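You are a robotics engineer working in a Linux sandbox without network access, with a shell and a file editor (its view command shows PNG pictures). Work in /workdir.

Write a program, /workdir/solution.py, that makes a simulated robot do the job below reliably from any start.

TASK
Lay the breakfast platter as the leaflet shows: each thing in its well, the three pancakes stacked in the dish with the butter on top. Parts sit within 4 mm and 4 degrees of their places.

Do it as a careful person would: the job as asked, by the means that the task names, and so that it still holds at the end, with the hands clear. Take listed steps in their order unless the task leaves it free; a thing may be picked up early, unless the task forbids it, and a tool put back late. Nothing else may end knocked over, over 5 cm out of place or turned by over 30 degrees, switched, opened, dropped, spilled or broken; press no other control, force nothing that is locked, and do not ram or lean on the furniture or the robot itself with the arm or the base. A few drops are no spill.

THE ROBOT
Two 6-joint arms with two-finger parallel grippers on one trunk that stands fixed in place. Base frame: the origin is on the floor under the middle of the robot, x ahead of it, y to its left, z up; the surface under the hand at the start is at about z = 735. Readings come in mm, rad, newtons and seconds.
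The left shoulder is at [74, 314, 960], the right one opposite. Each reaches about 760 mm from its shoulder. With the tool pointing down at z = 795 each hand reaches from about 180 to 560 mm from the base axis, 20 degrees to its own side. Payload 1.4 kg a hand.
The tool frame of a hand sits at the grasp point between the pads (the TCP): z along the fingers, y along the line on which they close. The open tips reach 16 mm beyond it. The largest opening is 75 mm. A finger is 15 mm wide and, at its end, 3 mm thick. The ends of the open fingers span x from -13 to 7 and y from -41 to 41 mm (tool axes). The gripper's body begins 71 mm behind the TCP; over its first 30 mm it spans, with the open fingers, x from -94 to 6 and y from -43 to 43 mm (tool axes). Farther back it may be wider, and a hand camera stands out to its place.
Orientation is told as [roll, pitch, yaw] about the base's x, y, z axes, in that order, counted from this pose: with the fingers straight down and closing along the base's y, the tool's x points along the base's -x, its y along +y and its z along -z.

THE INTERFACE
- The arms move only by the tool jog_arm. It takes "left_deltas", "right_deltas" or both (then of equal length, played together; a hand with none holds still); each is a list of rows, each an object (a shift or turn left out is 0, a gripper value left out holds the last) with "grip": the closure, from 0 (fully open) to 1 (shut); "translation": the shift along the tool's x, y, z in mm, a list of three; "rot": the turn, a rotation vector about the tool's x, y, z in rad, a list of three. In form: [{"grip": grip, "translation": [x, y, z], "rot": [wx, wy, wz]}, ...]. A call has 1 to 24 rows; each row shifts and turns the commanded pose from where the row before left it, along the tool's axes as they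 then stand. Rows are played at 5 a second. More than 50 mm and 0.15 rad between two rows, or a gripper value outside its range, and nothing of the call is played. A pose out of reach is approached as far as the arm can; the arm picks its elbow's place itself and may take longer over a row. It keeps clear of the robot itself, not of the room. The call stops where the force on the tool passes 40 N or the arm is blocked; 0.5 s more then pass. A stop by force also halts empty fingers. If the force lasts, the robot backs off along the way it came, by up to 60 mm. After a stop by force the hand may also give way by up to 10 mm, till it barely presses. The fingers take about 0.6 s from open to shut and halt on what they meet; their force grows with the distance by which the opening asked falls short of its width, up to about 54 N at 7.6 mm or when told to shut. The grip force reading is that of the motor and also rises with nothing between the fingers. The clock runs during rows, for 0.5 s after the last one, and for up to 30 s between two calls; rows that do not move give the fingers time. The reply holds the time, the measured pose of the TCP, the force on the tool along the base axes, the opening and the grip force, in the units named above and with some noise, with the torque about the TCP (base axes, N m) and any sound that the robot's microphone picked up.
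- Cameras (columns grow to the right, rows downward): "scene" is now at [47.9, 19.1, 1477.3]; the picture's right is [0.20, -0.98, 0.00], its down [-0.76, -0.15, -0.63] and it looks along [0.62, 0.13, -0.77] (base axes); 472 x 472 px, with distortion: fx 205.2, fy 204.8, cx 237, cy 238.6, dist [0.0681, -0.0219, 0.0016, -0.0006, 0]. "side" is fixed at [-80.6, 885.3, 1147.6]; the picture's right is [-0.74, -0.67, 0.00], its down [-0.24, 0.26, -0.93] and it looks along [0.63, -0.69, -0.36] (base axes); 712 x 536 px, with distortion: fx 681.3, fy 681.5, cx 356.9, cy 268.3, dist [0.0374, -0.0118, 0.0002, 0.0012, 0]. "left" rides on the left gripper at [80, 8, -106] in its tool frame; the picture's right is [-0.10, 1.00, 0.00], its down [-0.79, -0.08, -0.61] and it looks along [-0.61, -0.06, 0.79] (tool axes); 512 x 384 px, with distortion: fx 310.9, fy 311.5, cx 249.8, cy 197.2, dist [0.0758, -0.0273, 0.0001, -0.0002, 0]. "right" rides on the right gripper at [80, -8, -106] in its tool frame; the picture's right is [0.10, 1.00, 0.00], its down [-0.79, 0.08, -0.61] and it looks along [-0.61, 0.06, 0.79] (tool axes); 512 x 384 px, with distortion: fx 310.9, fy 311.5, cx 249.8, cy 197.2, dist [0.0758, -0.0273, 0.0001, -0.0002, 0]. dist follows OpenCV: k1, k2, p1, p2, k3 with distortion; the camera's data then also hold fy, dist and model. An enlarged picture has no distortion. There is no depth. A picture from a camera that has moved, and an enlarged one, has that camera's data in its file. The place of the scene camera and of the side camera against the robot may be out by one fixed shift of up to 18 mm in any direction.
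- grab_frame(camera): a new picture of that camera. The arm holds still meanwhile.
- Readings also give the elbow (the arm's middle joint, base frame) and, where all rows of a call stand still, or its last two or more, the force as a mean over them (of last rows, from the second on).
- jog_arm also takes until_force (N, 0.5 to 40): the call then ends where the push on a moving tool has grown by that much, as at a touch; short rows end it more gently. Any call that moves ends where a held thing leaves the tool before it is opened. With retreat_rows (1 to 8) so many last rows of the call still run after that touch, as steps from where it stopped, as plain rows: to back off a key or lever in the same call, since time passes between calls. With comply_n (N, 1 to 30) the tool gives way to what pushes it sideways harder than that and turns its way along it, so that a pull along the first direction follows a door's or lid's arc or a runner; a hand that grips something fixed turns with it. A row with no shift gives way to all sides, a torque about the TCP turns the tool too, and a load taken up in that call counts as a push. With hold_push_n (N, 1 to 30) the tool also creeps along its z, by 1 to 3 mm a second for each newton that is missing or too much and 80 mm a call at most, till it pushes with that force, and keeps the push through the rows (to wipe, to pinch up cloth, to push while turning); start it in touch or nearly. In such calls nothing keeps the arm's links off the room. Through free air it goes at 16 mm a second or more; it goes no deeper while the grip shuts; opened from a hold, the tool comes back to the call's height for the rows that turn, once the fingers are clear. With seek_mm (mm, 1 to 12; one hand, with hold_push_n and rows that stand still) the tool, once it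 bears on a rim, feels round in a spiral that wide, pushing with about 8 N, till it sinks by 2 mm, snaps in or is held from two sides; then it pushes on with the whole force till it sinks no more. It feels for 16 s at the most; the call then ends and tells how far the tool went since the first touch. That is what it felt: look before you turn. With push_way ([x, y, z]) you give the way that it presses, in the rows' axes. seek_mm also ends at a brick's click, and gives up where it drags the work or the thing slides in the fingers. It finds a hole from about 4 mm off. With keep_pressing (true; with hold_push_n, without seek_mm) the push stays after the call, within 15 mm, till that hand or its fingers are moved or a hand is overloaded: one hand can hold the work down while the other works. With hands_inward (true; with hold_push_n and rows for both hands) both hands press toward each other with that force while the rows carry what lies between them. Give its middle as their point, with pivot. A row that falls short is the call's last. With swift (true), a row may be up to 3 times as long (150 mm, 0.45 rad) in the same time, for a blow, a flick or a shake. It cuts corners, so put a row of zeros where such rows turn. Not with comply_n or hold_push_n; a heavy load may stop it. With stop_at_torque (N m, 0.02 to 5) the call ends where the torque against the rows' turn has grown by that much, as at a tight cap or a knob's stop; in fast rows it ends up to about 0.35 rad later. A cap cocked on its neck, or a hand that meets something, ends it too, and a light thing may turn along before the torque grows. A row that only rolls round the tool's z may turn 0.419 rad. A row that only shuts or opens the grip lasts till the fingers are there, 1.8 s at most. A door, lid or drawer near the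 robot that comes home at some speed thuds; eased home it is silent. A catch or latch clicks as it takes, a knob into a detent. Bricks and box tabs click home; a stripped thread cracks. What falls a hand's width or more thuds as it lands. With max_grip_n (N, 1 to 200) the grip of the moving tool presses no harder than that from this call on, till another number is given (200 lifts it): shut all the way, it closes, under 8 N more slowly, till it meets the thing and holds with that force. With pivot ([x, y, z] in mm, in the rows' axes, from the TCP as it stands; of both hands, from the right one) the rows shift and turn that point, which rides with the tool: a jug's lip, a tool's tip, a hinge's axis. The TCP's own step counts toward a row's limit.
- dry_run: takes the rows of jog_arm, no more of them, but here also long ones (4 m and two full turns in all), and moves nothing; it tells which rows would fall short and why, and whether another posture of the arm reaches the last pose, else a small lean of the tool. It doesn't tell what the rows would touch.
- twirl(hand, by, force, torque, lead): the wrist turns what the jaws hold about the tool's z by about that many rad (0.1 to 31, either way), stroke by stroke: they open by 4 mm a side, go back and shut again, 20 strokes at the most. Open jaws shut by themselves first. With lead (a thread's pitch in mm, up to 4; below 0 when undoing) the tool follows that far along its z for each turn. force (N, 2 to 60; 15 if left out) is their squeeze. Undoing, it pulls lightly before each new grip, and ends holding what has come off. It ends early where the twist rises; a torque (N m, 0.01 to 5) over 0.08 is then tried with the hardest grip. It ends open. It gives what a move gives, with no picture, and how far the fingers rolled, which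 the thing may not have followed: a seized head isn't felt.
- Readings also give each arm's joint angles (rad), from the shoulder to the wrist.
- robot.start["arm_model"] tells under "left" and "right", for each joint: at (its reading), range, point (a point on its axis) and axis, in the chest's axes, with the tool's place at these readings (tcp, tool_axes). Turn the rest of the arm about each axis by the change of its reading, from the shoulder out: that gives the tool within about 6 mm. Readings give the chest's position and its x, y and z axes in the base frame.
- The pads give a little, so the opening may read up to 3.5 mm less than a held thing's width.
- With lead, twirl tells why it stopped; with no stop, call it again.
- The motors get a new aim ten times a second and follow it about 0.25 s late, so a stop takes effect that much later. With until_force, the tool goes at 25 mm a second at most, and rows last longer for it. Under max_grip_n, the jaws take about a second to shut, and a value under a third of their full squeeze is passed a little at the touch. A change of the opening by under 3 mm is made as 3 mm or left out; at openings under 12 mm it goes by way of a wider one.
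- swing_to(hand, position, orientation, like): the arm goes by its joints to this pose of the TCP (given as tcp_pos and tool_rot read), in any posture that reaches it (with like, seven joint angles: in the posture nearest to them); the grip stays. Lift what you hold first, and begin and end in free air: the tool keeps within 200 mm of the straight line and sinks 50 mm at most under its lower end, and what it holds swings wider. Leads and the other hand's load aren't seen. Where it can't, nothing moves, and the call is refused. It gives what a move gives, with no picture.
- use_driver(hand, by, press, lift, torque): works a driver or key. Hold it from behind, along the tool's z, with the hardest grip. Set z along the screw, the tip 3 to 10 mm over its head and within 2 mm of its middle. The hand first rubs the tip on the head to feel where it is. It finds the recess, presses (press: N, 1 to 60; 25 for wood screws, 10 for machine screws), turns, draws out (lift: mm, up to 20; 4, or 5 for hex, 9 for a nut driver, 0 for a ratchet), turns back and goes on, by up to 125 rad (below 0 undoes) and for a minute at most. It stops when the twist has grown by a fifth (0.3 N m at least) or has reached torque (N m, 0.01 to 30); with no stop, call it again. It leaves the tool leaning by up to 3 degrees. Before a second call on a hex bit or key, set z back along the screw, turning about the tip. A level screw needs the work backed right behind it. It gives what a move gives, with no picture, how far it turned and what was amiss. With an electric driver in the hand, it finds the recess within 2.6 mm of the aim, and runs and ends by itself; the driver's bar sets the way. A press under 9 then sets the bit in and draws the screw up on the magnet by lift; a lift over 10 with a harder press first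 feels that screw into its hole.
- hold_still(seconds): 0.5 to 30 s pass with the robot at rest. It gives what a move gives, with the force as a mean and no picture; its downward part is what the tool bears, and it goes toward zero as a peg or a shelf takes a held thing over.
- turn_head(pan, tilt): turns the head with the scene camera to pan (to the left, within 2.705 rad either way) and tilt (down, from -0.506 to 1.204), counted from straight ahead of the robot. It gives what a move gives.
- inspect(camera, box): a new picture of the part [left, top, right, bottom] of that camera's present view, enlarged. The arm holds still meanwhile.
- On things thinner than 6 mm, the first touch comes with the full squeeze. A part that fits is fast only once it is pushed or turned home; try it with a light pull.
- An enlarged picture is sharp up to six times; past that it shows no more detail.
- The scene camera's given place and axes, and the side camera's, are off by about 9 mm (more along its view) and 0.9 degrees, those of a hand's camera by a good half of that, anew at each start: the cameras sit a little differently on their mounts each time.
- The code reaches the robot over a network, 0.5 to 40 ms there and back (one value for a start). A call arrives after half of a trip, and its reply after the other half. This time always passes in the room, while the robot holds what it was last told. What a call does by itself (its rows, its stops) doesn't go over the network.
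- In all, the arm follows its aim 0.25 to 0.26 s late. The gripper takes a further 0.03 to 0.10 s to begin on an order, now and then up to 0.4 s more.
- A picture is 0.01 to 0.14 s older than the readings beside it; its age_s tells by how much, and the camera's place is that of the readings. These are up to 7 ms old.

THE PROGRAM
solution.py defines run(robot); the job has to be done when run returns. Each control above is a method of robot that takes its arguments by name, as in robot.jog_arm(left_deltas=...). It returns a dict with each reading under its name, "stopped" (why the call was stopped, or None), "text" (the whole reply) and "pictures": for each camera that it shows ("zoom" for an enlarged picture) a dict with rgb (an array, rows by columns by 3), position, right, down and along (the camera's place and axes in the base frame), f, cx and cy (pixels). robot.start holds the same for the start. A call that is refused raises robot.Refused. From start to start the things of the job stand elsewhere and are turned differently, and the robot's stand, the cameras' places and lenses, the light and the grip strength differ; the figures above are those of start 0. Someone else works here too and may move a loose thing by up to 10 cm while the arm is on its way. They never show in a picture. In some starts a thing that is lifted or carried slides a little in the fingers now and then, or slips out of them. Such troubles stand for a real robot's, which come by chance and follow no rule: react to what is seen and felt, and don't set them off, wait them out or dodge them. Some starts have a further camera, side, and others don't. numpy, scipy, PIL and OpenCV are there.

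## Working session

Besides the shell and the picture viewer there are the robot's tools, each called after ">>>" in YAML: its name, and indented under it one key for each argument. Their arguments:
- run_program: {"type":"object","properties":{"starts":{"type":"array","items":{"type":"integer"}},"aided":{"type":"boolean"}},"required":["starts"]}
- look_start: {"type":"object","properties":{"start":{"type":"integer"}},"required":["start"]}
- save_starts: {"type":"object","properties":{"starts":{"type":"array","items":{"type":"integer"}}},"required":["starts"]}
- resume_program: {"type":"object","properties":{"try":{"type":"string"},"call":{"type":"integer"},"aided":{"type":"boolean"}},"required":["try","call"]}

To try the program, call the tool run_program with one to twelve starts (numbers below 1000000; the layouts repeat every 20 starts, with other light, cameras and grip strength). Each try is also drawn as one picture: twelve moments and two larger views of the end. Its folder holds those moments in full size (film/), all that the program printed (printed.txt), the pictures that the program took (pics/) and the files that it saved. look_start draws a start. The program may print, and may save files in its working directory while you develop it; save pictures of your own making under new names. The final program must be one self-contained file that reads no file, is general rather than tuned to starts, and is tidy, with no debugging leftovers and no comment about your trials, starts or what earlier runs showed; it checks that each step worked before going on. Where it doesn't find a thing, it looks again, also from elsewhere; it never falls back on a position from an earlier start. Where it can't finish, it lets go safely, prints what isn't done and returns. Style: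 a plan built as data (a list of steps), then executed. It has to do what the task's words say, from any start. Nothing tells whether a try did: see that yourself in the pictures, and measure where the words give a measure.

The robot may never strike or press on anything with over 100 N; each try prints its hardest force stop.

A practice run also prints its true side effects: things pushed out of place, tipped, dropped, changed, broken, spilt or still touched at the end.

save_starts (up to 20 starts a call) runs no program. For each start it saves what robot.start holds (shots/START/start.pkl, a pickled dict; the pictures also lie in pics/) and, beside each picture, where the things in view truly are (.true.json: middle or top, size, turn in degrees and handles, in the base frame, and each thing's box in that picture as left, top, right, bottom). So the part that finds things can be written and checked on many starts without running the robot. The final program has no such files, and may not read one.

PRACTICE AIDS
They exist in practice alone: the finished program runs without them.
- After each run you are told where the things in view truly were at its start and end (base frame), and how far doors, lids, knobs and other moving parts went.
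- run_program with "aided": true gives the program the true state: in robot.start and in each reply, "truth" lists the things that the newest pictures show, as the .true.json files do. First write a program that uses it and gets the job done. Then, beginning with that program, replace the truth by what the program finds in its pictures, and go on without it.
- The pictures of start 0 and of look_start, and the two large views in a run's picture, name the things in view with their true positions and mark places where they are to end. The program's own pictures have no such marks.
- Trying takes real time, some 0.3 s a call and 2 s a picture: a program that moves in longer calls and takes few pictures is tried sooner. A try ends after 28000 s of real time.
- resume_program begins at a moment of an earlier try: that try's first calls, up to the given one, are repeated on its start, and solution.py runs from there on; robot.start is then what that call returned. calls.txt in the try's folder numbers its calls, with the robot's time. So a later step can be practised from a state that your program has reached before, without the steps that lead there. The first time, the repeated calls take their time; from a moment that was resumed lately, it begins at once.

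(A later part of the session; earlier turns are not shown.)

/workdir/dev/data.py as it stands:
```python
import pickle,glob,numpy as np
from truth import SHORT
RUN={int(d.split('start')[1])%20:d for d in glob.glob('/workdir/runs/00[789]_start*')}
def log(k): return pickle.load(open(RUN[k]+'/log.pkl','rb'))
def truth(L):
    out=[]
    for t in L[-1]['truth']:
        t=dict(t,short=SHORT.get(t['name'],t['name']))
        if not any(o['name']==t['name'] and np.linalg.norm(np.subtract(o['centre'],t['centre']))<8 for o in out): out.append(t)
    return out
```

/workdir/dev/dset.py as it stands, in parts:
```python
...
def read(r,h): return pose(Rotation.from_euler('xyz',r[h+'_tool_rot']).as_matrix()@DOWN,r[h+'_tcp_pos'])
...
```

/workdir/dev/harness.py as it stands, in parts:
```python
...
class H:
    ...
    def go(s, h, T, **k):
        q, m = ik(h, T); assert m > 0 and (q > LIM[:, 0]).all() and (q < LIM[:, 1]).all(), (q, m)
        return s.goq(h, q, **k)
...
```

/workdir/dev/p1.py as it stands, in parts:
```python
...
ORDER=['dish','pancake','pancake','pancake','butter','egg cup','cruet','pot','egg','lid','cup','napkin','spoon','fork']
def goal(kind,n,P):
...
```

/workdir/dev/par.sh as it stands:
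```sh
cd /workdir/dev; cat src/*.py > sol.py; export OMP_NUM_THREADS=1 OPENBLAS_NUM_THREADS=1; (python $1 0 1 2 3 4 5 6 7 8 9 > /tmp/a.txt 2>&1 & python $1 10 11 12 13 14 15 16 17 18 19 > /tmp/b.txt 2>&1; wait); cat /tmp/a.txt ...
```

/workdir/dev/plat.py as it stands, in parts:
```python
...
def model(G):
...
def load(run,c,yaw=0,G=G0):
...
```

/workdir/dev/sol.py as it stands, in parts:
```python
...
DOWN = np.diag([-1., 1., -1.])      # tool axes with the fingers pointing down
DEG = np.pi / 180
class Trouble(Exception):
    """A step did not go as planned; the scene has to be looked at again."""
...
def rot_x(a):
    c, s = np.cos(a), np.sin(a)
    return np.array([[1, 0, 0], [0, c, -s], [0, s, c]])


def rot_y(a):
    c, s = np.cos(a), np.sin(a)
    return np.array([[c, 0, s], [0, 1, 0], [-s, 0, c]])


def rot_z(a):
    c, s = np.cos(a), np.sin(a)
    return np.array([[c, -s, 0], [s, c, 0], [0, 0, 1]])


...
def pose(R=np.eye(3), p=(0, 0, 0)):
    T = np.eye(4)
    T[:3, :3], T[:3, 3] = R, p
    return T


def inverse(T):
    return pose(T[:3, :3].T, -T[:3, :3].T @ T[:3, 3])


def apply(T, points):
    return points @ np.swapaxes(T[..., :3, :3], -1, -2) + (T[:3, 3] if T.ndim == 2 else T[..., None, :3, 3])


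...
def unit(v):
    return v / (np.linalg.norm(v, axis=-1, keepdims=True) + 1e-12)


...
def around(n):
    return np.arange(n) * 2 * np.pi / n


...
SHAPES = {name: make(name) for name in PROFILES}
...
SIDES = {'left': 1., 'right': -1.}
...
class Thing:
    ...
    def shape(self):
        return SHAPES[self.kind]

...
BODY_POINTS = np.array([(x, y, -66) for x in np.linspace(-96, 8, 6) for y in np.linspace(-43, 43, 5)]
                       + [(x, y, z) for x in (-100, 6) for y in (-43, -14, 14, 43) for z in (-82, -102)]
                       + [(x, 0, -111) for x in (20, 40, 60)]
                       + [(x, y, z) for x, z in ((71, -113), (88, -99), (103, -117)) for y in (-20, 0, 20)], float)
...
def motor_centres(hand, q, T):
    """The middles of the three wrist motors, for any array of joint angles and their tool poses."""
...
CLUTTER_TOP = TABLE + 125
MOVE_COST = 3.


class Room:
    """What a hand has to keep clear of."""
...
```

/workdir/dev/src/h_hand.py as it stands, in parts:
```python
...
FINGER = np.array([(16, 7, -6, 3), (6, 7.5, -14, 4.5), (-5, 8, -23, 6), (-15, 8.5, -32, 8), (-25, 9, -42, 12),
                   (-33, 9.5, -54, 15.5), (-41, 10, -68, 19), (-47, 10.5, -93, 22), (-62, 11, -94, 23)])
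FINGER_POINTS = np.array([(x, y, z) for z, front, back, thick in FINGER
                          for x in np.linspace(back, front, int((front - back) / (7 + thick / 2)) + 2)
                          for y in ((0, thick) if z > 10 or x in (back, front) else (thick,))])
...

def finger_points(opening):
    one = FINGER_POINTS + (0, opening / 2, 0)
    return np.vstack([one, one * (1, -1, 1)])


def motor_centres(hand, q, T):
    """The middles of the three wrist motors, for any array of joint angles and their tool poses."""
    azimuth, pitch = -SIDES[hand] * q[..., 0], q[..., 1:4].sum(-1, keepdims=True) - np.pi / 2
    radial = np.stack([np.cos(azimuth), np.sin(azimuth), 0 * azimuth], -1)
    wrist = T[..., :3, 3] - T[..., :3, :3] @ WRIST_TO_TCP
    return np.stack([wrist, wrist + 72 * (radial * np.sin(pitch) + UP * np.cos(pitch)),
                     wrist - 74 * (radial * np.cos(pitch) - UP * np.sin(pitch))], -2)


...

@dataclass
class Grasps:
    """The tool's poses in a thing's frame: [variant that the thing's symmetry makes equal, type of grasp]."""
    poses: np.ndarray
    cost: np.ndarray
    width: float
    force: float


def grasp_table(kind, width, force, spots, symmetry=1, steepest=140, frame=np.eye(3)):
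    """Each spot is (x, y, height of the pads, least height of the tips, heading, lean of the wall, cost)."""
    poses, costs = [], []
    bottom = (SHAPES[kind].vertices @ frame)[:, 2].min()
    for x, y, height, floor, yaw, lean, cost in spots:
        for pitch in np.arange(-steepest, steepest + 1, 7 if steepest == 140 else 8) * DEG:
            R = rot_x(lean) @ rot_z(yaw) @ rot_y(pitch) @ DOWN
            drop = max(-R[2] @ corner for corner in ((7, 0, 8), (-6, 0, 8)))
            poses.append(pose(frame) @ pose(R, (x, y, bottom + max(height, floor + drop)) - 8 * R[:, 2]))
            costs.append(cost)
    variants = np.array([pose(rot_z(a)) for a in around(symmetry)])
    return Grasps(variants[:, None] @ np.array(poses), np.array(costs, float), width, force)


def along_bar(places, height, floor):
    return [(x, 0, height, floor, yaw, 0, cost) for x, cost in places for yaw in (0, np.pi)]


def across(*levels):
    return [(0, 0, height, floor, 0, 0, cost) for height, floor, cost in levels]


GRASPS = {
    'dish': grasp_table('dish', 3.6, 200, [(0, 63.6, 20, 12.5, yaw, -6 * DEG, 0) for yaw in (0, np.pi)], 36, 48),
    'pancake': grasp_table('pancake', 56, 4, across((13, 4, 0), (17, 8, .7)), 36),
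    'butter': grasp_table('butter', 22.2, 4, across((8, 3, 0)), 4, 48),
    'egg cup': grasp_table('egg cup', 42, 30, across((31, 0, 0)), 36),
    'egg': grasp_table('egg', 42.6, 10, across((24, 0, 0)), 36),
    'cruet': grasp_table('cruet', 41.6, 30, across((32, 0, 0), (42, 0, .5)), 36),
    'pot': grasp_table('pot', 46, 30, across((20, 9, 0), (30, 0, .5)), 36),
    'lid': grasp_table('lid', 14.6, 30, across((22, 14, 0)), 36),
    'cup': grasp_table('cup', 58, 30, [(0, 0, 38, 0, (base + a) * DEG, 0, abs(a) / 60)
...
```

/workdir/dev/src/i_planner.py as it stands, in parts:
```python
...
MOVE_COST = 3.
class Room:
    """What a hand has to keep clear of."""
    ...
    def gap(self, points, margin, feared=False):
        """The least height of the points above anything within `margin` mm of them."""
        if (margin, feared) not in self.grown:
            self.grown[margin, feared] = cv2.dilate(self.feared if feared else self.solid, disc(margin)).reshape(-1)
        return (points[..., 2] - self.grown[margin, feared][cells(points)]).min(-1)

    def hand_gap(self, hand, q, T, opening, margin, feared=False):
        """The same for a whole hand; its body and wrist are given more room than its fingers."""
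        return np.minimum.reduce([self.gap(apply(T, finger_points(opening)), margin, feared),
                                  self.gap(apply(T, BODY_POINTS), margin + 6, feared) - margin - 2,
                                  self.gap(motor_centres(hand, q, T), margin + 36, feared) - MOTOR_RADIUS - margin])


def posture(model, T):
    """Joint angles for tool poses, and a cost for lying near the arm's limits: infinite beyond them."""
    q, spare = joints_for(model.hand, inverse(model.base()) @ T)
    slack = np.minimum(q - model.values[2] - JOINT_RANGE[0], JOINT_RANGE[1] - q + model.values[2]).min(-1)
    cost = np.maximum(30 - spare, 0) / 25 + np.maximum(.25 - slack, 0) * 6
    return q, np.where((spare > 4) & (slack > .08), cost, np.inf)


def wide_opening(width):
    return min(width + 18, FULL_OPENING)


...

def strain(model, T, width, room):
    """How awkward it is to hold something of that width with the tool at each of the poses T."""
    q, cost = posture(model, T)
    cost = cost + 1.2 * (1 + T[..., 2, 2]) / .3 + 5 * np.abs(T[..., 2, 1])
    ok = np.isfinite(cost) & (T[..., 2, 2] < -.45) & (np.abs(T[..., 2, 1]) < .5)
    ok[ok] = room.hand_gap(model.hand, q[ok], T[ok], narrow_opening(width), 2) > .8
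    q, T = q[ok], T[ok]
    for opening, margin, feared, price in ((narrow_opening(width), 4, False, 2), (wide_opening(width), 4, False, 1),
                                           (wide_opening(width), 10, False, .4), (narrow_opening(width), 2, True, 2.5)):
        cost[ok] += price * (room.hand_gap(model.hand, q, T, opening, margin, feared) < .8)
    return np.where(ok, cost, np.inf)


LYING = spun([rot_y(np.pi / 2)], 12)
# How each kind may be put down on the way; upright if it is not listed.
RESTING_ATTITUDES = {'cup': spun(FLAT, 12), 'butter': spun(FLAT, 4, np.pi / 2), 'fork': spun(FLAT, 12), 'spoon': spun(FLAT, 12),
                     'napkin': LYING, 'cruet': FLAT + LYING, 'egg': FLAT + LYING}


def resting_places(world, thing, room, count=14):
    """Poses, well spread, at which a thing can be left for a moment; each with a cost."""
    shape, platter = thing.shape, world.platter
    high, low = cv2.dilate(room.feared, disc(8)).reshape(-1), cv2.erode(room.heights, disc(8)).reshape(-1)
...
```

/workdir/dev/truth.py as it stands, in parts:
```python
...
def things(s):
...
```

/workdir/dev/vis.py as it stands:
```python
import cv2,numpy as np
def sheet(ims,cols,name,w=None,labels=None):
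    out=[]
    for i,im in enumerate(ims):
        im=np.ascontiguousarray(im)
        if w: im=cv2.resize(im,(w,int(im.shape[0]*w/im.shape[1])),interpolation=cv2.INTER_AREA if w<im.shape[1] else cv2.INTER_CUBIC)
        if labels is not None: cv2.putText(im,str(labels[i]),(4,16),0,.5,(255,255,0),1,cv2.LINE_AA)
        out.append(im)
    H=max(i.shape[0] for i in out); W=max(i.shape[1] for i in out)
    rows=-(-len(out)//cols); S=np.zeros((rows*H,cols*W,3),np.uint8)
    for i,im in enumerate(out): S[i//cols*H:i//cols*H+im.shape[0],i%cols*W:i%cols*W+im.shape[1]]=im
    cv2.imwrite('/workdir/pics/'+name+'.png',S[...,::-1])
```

```bash
cd /workdir/dev; python - <<'E'
s=open('src/h_hand.py').read()
a=s.index('def finger_points'); b=s.index('def motor_centres')
s=s[:a]+'''def finger_points(T, opening):
    """Points on the fingers, for any array of tool poses and openings."""
    half = np.asarray(opening)[..., None, None] / 2 * T[..., None, :3, 1]
    return np.concatenate([apply(T, FINGER_POINTS) + half, apply(T, FINGER_POINTS * (1, -1, 1)) - half], -2)


'''+s[b:]
a=s.index('@dataclass\nclass Grasps')
s=s[:a]+'''@dataclass
class Spot:
    """Where the pads meet a thing that stands as it is meant to; heights count from its bottom."""
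    width: float
    height: float
    tips: float = 0.            # the least height of the fingertips
    x: float = 0.
    y: float = 0.
    yaw: float = 0.             # degrees
    lean: float = 0.            # degrees
    depth: float = 8.           # how far the tips reach past the spot
    cost: float = 0.


class Grasps:
    """The tool's poses in a thing's frame: [variant that the thing's symmetry makes equal, type of grasp]."""

    def __init__(self, kind, force, symmetry, pitches, spots, frame=np.eye(3)):
        bottom = (SHAPES[kind].vertices @ frame)[:, 2].min()
        poses = []
        for spot in spots:
            for pitch in pitches:
                R = rot_x(spot.lean * DEG) @ rot_z(spot.yaw * DEG) @ rot_y(pitch * DEG) @ DOWN
                drop = max(-R[2] @ (x, 0, spot.depth) for x in FINGER[0, 1:3])
                at = np.array([spot.x, spot.y, bottom + max(spot.height, spot.tips + drop)])
                poses.append(pose(frame) @ pose(R, at - (FINGER[0, 0] - spot.depth) * R[:, 2]))
        self.poses = np.array([pose(rot_z(a)) for a in around(symmetry)])[:, None] @ np.array(poses)
        self.width, self.cost = np.repeat([(spot.width, spot.cost) for spot in spots], len(pitches), 0).T
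        self.force = force


STEEP, ANY = range(-48, 49, 4), range(-140, 141, 7)
HANDLE_SPOTS = [Spot(19.2, 10, 6.5, x, yaw=yaw, cost=cost) for yaw in (0, 180)
                for x, cost in ((2, .4), (-10, .1), (-25, 0), (-45, .5), (-67, 1))]
GRASPS = {kind: Grasps(kind, *rest) for kind, rest in {
    'dish': (200, 36, STEEP[::2], [Spot(3.6, 20, 12.5, y=63.6, yaw=yaw, lean=-6) for yaw in (0, 180)]),
    'pancake': (4, 36, ANY, [Spot(56, 13, 4), Spot(56, 17, 8, cost=.7)]),
    'butter': (4, 4, STEEP, [Spot(22.2, 8, 3), Spot(22.2, 12, 7, cost=1)]),
    'egg cup': (30, 36, ANY, [Spot(42, 35, depth=11)]),
    'egg': (10, 36, ANY, [Spot(42.6, 24), Spot(42.6, 24, depth=4, cost=1.5), Spot(54, 27, lean=90, cost=2)]),
    'cruet': (30, 36, ANY, [Spot(41.6, 32), Spot(41.6, 42, cost=.5)]),
    'pot': (30, 36, ANY, [Spot(46, 20, 9), Spot(46, 30, cost=.5)]),
    'lid': (30, 36, ANY, [Spot(14.6, 22, 14)]),
    'cup': (30, 1, ANY, [Spot(58, 38, yaw=side + yaw, cost=abs(yaw) / 60) for side in (0, 180) for yaw in range(-30, 31, 10)]),
    'napkin': (12, 1, STEEP, [Spot(32, 15, 7, x, yaw=yaw, cost=abs(x) / 45) for yaw in (0, 180) for x in (0, -28, 28)], rot_y(-np.pi / 2)),
    'fork': (30, 1, STEEP, HANDLE_SPOTS),
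    'spoon': (30, 1, STEEP, HANDLE_SPOTS),
}.items()}
'''
open('src/h_hand.py','w').write(s)
s=open('src/i_planner.py').read()
s=s.replace("self.gap(apply(T, finger_points(opening)), margin, feared)","self.gap(finger_points(T, opening), margin, feared)")
a=s.index('def wide_opening'); b=s.index('LYING =')
s=s[:a]+'''def strain(model, T, width, room):
    """How awkward it is to hold something of that width with the tool at each of the poses T."""
    q, cost = posture(model, T)
    cost = cost + 4 * (1 + T[..., 2, 2]) + 5 * np.abs(T[..., 2, 1])
    width = np.broadcast_to(width, cost.shape)
    ok = np.isfinite(cost) & (T[..., 2, 2] < -.45) & (np.abs(T[..., 2, 1]) < .5)
    ok[ok] = room.hand_gap(model.hand, q[ok], T[ok], width[ok] + 4, 2) > .8
    for spare, margin, feared, price in ((9, 2, False, 1.5), (9, 4, False, 1), (18, 4, False, .7), (18, 10, False, .4), (9, 2, True, 2.5)):
        cost[ok] += price * (room.hand_gap(model.hand, q[ok], T[ok], width[ok] + spare, margin, feared) < .8)
    return np.where(ok, cost, np.inf)


def levelled(T, depth=8.):
    """Tool poses turned about their pads until the fingers close on a level line."""
    y = unit(T[..., :3, 1] * (1, 1, 0))
    z = unit(T[..., :3, 2] - y * (y * T[..., :3, 2]).sum(-1, keepdims=True))
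    level = T.copy()
    level[..., :3, :] = np.stack([np.cross(y, z), y, z, T[..., :3, 3] + depth * (T[..., :3, 2] - z)], -1)
    return level


'''+s[b:]
a=s.index('@dataclass\nclass Move')
s=s[:a]+'''@dataclass
class Move:
    """One pick and place: the hand, the tool's pose in the thing's frame, and where the thing is to go."""
    hand: str
    grasp: np.ndarray
    width: float
    target: np.ndarray
    final: bool


def plan_move(world, models, thing, goal):
    """The first move of the easiest way to the goal, or to any resting place if there is no goal."""
    room, table = Room(world, thing), GRASPS[thing.kind]

    def strains(tools, spare=0):
        return np.array([strain(models[hand], tools, table.width + spare, room) for hand in SIDES])

    tools = thing.pose @ table.poses
    slant = np.abs(tools[..., 2, 1])
    pick = np.hstack([strains(tools, 3), strains(levelled(tools), 3 + 12 * slant) + np.where(slant < .6, 12 * slant, np.inf)])
    pick, tools = pick + table.cost, np.vstack([tools, levelled(tools)])
    for hand, tool in thing.failures:
        pick[list(SIDES).index(hand)] += 2.5 * ((tool[:3, :3] * tools[..., :3, :3]).sum((-1, -2)) > 2.8)
    places = [] if goal is None else [(goal, 0.)]
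    put = np.array([1.3 * strains(T @ table.poses).min(1) for T, _ in places]).reshape((-1,) + pick[:, 0].shape)
    if goal is None or (pick.min(1) + put[0]).min() > MOVE_COST + 2:
        stops = resting_places(world, thing, room)
        there = np.array([strains(T @ table.poses, 3).min(1) + risk / 2 for T, risk in stops]).reshape((-1,) + put.shape[1:])
        onward = np.zeros(len(stops)) if goal is None else np.full(len(stops), np.inf)
        for _ in range(0 if goal is None else 3):
            best = np.concatenate([put, there + onward[:, None, None]]).min(0)
            onward = (there + table.cost + best).min((1, 2)) + MOVE_COST
        places, put = places + stops, np.concatenate([put, there + onward[:, None, None]])
    total = pick.min(1) + put
    if not np.isfinite(total).any():
        raise Trouble(f'no way to move the {thing.kind}')
    place, hand, grasp = np.unravel_index(total.argmin(), total.shape)
    tool, target = tools[pick[hand, :, grasp].argmin(), grasp], places[place][0]
    move = Move(list(SIDES)[hand], inverse(thing.pose) @ tool, table.width[grasp], target, target is goal)
    move.cost = total.min()
    return move
'''
open('src/i_planner.py','w').write(s)
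E
bash par.sh p1.py | sed 's/panc:L[01] //g' | cut -c1-150
```

```text
0 dish:L2 butt:L1 egg :L1 crue:RL10 pot:RL3 egg:LR11 lid:R4 cup:R1 napk:L1 spoo:RR7 fork:L2 13s
1 dish:L1 butt:L0 egg :L1 crue:R0 pot:R1 egg:R1 lid:R1 cup:R0 napk:R3 spoo:RL8 fork:R2 3s
2 dish:L1 butt:L0 egg :L1 crue:R1 pot:R2 egg:LR12 lid:R2 cup:R0 napk:L1 spoo:RL6 fork:RL4 9s
3 dish:L1 butt:L2 egg :L2 crue:R1 pot:R3 egg:LR10 lid:R2 cup:R0 napk:L2 spoo:RL7 fork:R3 7s
4 dish:L1 butt:L1 egg :L0 crue:RL7 pot:R1 egg:L0 lid:R1 cup:R0 napk:L1 spoo:**FAIL** fork:RR5 7s
5 dish:L1 butt:L2 egg :L4 crue:RL11 pot:RL4 egg:R3 lid:R3 cup:R1 napk:RR6 spoo:R9 fork:RL4 7s
6 dish:L1 butt:L0 egg :L3 crue:R0 pot:R2 egg:L5 lid:R1 cup:R1 napk:R2 spoo:RR7 fork:RL4 5s
7 dish:L1 butt:L8 egg :L0 crue:R0 pot:R1 egg:L4 lid:R1 cup:R0 napk:L1 spoo:**FAIL** fork:RL5 5s
8 dish:L1 butt:L1 egg :L2 crue:R1 pot:RL3 egg:L3 lid:R2 cup:R1 napk:L1 spoo:RL7 fork:R4 4s
9 dish:L1 butt:L0 egg :L2 crue:RL8 pot:R0 egg:L4 lid:R0 cup:R0 napk:R1 spoo:RL6 fork:R1 5s
10 dish:L1 butt:L1 egg :L2 crue:R0 pot:R0 egg:L3 lid:R0 cup:R0 napk:R2 spoo:RL10 fork:R2 5s
11 dish:L2 butt:L0 egg :L1 crue:R2 pot:RL4 egg:L3 lid:R4 cup:R1 napk:L2 spoo:R10 fork:RL6 4s
12 dish:L1 butt:L0 egg :L2 crue:R0 pot:R0 egg:L3 lid:R0 cup:R0 napk:R0 spoo:RL9 fork:R1 5s
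13 dish:L2 butt:L1 egg :L2 crue:R2 pot:RL6 egg:**FAIL** lid:R4 cup:R1 napk:RL5 spoo:R10 fork:RL6 10s
14 dish:L1 butt:L0 egg :L1 crue:R0 pot:R0 egg:LR9 lid:R0 cup:R0 napk:R1 spoo:**FAIL** fork:R1 11s
15 dish:L1 butt:L2 egg :L1 crue:RL8 pot:R0 egg:L3 lid:R0 cup:R0 napk:R1 spoo:**FAIL** fork:R2 6s
16 dish:L1 butt:L1 egg :R1 crue:R0 pot:R1 egg:LR12 lid:R1 cup:R0 napk:R1 spoo:RL6 fork:R1 7s
17 dish:L1 butt:L0 egg :L1 crue:R1 pot:R3 egg:LR10 lid:R2 cup:R1 napk:L2 spoo:R5 fork:R3 6s
18 dish:L1 butt:L0 egg :R2 crue:R0 pot:R0 egg:R1 lid:R1 cup:R0 napk:R1 spoo:RR7 fork:R1 4s
19 dish:L1 butt:L0 egg :R1 crue:RL7 pot:R1 egg:L3 lid:R1 cup:R0 napk:L3 spoo:RR8 fork:R2 6s
```

```bash
cd /workdir/dev; python - <<'E'
s=open('src/i_planner.py').read()
s=s.replace("width[ok] + 4, 2) > .8","width[ok] + 4, 0) > .8").replace("in ((9, 2, False, 1.5), (9, 4, False, 1), (18, 4, False, .7), (18, 10, False, .4), (9, 2, True, 2.5)):","in CLEARANCES:")
s=s.replace("MOVE_COST = 3.\n","""MOVE_COST = 3.
# Spare opening, room around the fingers, whether unknown things count, and the cost of doing without.
CLEARANCES = ((4, 2, False, 2), (9, 2, False, 1), (9, 4, False, .8), (18, 4, False, .6), (18, 10, False, .4), (9, 2, True, 2.5))
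""")
open('src/i_planner.py','w').write(s)
s=open('src/h_hand.py').read()
s=s.replace("((2, .4), (-10, .1)","((3.5, .5), (-10, .1)")
open('src/h_hand.py','w').write(s)
E
cat src/*.py > sol.py; cat > p2.py <<'E'
from dset import *
import sys; sys.argv=sys.argv[:1]
from p1 import goal,ORDER
REFP=pickle.load(open('refposes.pkl','rb'))
k=13; W=pickle.load(open(f'/tmp/W{k}.pkl','rb')); W.level(); W.things=[Thing(*o) for o in REFP[k] if o[0]=='egg']; th=W.things[0]; room=Room(W,th); tb=GRASPS['egg']; h='left'; m=MODELS[k,h]
print(apply(inverse(W.platter),W.leaflet_edge[:3,3]))
for T in (th.pose@tb.poses,levelled(th.pose@tb.poses)):
    w=np.broadcast_to(tb.width,T.shape[:2]).ravel(); T=T.reshape(-1,4,4); q,c=posture(m,T); ok=np.isfinite(c)&(T[:,2,2]<-.45)&(np.abs(T[:,2,1])<.5)
    q,T,w=q[ok],T[ok],w[ok]; g=np.c_[room.gap(finger_points(T,w+7),0),room.gap(apply(T,BODY_POINTS),6)-2,room.gap(motor_centres(h,q,T),36)-42]
    for i in np.argsort(-g.min(1))[:3]:
        fp=finger_points(T[i],w[i]+7); j=room.gap(fp[:,None],0).argmin()
        print('   ',h,ok.sum(),(g.min(1)>.8).sum(),g[i],w[i],'z',T[i,:3,2],'x',T[i,:3,0],'tcp',apply(inverse(W.platter),T[i,:3,3]),'worst',apply(inverse(W.platter),fp[j]))
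E
python p2.py;  bash par.sh p1.py | sed 's/panc:L[01] //g' | cut -c1-150 | grep -o "^[0-9]* \|egg:[^ ]*\|spoo:[^ ]*" | tr '\n' ' '
```

```text
[191.25  11.   -15.  ]
    left 69 0 [ -7.65  59.27 130.55] 42.6 z [ 0.3  -0.05 -0.95] x [-0.04 -1.    0.04] tcp [132.97 134.43  16.33] worst [111.62 140.23  -7.65]
    left 69 0 [ -7.69  63.61 134.46] 42.6 z [ 0.3  -0.05 -0.95] x [ 0.04  1.   -0.04] tcp [132.97 134.43  16.33] worst [111.66 141.23  -7.69]
    left 69 0 [ -7.81  59.93 129.05] 42.6 z [ 0.31  0.07 -0.95] x [0.   1.   0.07] tcp [132.94 132.96  16.31] worst [111.37 128.75  -7.81]
    left 19 3 [  3.12  31.42 127.09] 42.6 z [ 0.51  0.38 -0.77] x [-0.62 -0.46 -0.63] tcp [129.51 132.91  12.51] worst [113.05 151.56   3.12]
    left 19 3 [  1.78   5.25 109.72] 42.6 z [ 0.61  0.46 -0.64] x [-0.51 -0.38 -0.77] tcp [128.38 131.86  11.38] worst [113.36 151.6    1.78]
    left 19 3 [  1.72  30.02 125.69] 42.6 z [ 0.51  0.38 -0.77] x [-0.62 -0.46 -0.63] tcp [132.57 130.74  11.11] worst [113.41 152.99   1.72]
0  egg:LR11 spoo:RR7 1  egg:R1 spoo:R7 2  egg:LR12 spoo:RL6 3  egg:LR10 spoo:RL7 4  egg:L0 spoo:RR11 5  egg:R3 spoo:R8 6  egg:L5 spoo:RR7 7  egg:L4 spoo:RR10 8  egg:L3 spoo:RR7 9  egg:L4 spoo:RL6 10  egg:L3 spoo:RL9 11  egg:L3 spoo:R9 12  egg:L3 spoo:R8 13  egg:**FAIL** spoo:R10 14  egg:LR9 spoo:R7 15  egg:L3 spoo:R8 16  egg:LR12 spoo:R6 17  egg:LR10 spoo:R5 18  egg:R1 spoo:RR7 19  egg:L3 spoo:RR7 
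```

```bash
cd /workdir/dev; python - <<'E'
s=open('src/h_hand.py').read()
a=s.index('class Grasps:')
s=s[:a]+'''class Grasps:
    """The tool's poses in a thing's frame: [variant that the thing's symmetry makes equal, type of grasp]."""

    def __init__(self, kind, force, symmetry, spots, frame=np.eye(3)):
        bottom = (SHAPES[kind].vertices @ frame)[:, 2].min()
        poses, rows = [], []
        for spot in spots:
            for pitch in spot.pitches:
                R = rot_x(spot.lean * DEG) @ rot_z(spot.yaw * DEG) @ rot_y(pitch * DEG) @ DOWN
                drop = max(-R[2] @ (x, 0, spot.depth) for x in FINGER[0, 1:3])
                at = np.array([spot.x, spot.y, bottom + max(spot.height, spot.tips + drop)])
                poses.append(pose(frame) @ pose(R, at - (FINGER[0, 0] - spot.depth) * R[:, 2]))
                rows.append((spot.width, spot.cost))
        self.poses = np.array([pose(rot_z(a)) for a in around(symmetry)])[:, None] @ np.array(poses)
        self.force, (self.width, self.cost) = force, np.array(rows).T


STEEP = range(-48, 49, 4)
HANDLE_SPOTS = [Spot(19.2, 10, 6.5, x, yaw=yaw, cost=cost, pitches=STEEP) for yaw in (0, 180)
                for x, cost in ((3.5, .5), (-10, .1), (-25, 0), (-45, .5), (-67, 1))]
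GRASPS = {kind: Grasps(kind, *rest) for kind, rest in {      # force, symmetry, spots
    'dish': (200, 36, [Spot(3.6, 20, 12.5, y=63.6, yaw=yaw, lean=-6, pitches=STEEP[::2]) for yaw in (0, 180)]),
    'pancake': (4, 36, [Spot(56, 13, 4), Spot(56, 17, 8, cost=.7)]),
    'butter': (4, 4, [Spot(22.2, 8, 3, pitches=STEEP), Spot(22.2, 12, 7, cost=1, pitches=STEEP)]),
    'egg cup': (30, 36, [Spot(42, 35, depth=11)]),
    'egg': (10, 36, [Spot(42.6, 24), Spot(42.6, 24, depth=4, cost=1.5)]
            + [Spot(54, 27, lean=lean, cost=2, pitches=range(1)) for lean in (-90, 90)]),
    'cruet': (30, 36, [Spot(41.6, 32), Spot(41.6, 42, cost=.5)]),
    'pot': (30, 36, [Spot(46, 20, 9), Spot(46, 30, cost=.5)]),
    'lid': (30, 36, [Spot(14.6, 22, 14)]),
    'cup': (30, 1, [Spot(58, 38, yaw=side + yaw, cost=abs(yaw) / 60) for side in (0, 180) for yaw in range(-30, 31, 10)]),
    'napkin': (12, 1, [Spot(32, 15, 7, x, yaw=yaw, cost=abs(x) / 45, pitches=STEEP) for yaw in (0, 180) for x in (0, -28, 28)],
               rot_y(-np.pi / 2)),
    'fork': (30, 1, HANDLE_SPOTS),
    'spoon': (30, 1, HANDLE_SPOTS),
}.items()}
'''
s=s.replace("    cost: float = 0.\n","    cost: float = 0.\n    pitches: range = range(-140, 141, 7)    # degrees about the line on which the fingers close\n")
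open('src/h_hand.py','w').write(s)
E
cat src/*.py > sol.py; python p1.py 13 7; cat > p3.py <<'E'
from dset import *
ims=[]
for k in (0,7,11,13):
    W=pickle.load(open(f'/tmp/W{k}.pkl','rb')); W.level(); r=Room(W); im=np.clip((r.solid-725)*2,0,255).astype(np.uint8); im=np.dstack([np.maximum(im,W.clutter*200).astype(np.uint8),im,im]); ims.append(im[::-1,::-1])
sheet(ims,2,'a')
E
python p3.py
```

```text
13 dish:L2 panc:L0 panc:L0 panc:L0 butt:L1 egg :L2 crue:R2 pot:RL6 egg:LR15 lid:R4 cup:R1 napk:RL5 spoo:R10 fork:RL6 9s
7 dish:L1 panc:L0 panc:L0 panc:L0 butt:L8 egg :L0 crue:R0 pot:R1 egg:L4 lid:R1 cup:R0 napk:L1 spoo:RR10 fork:RL5 8s
```

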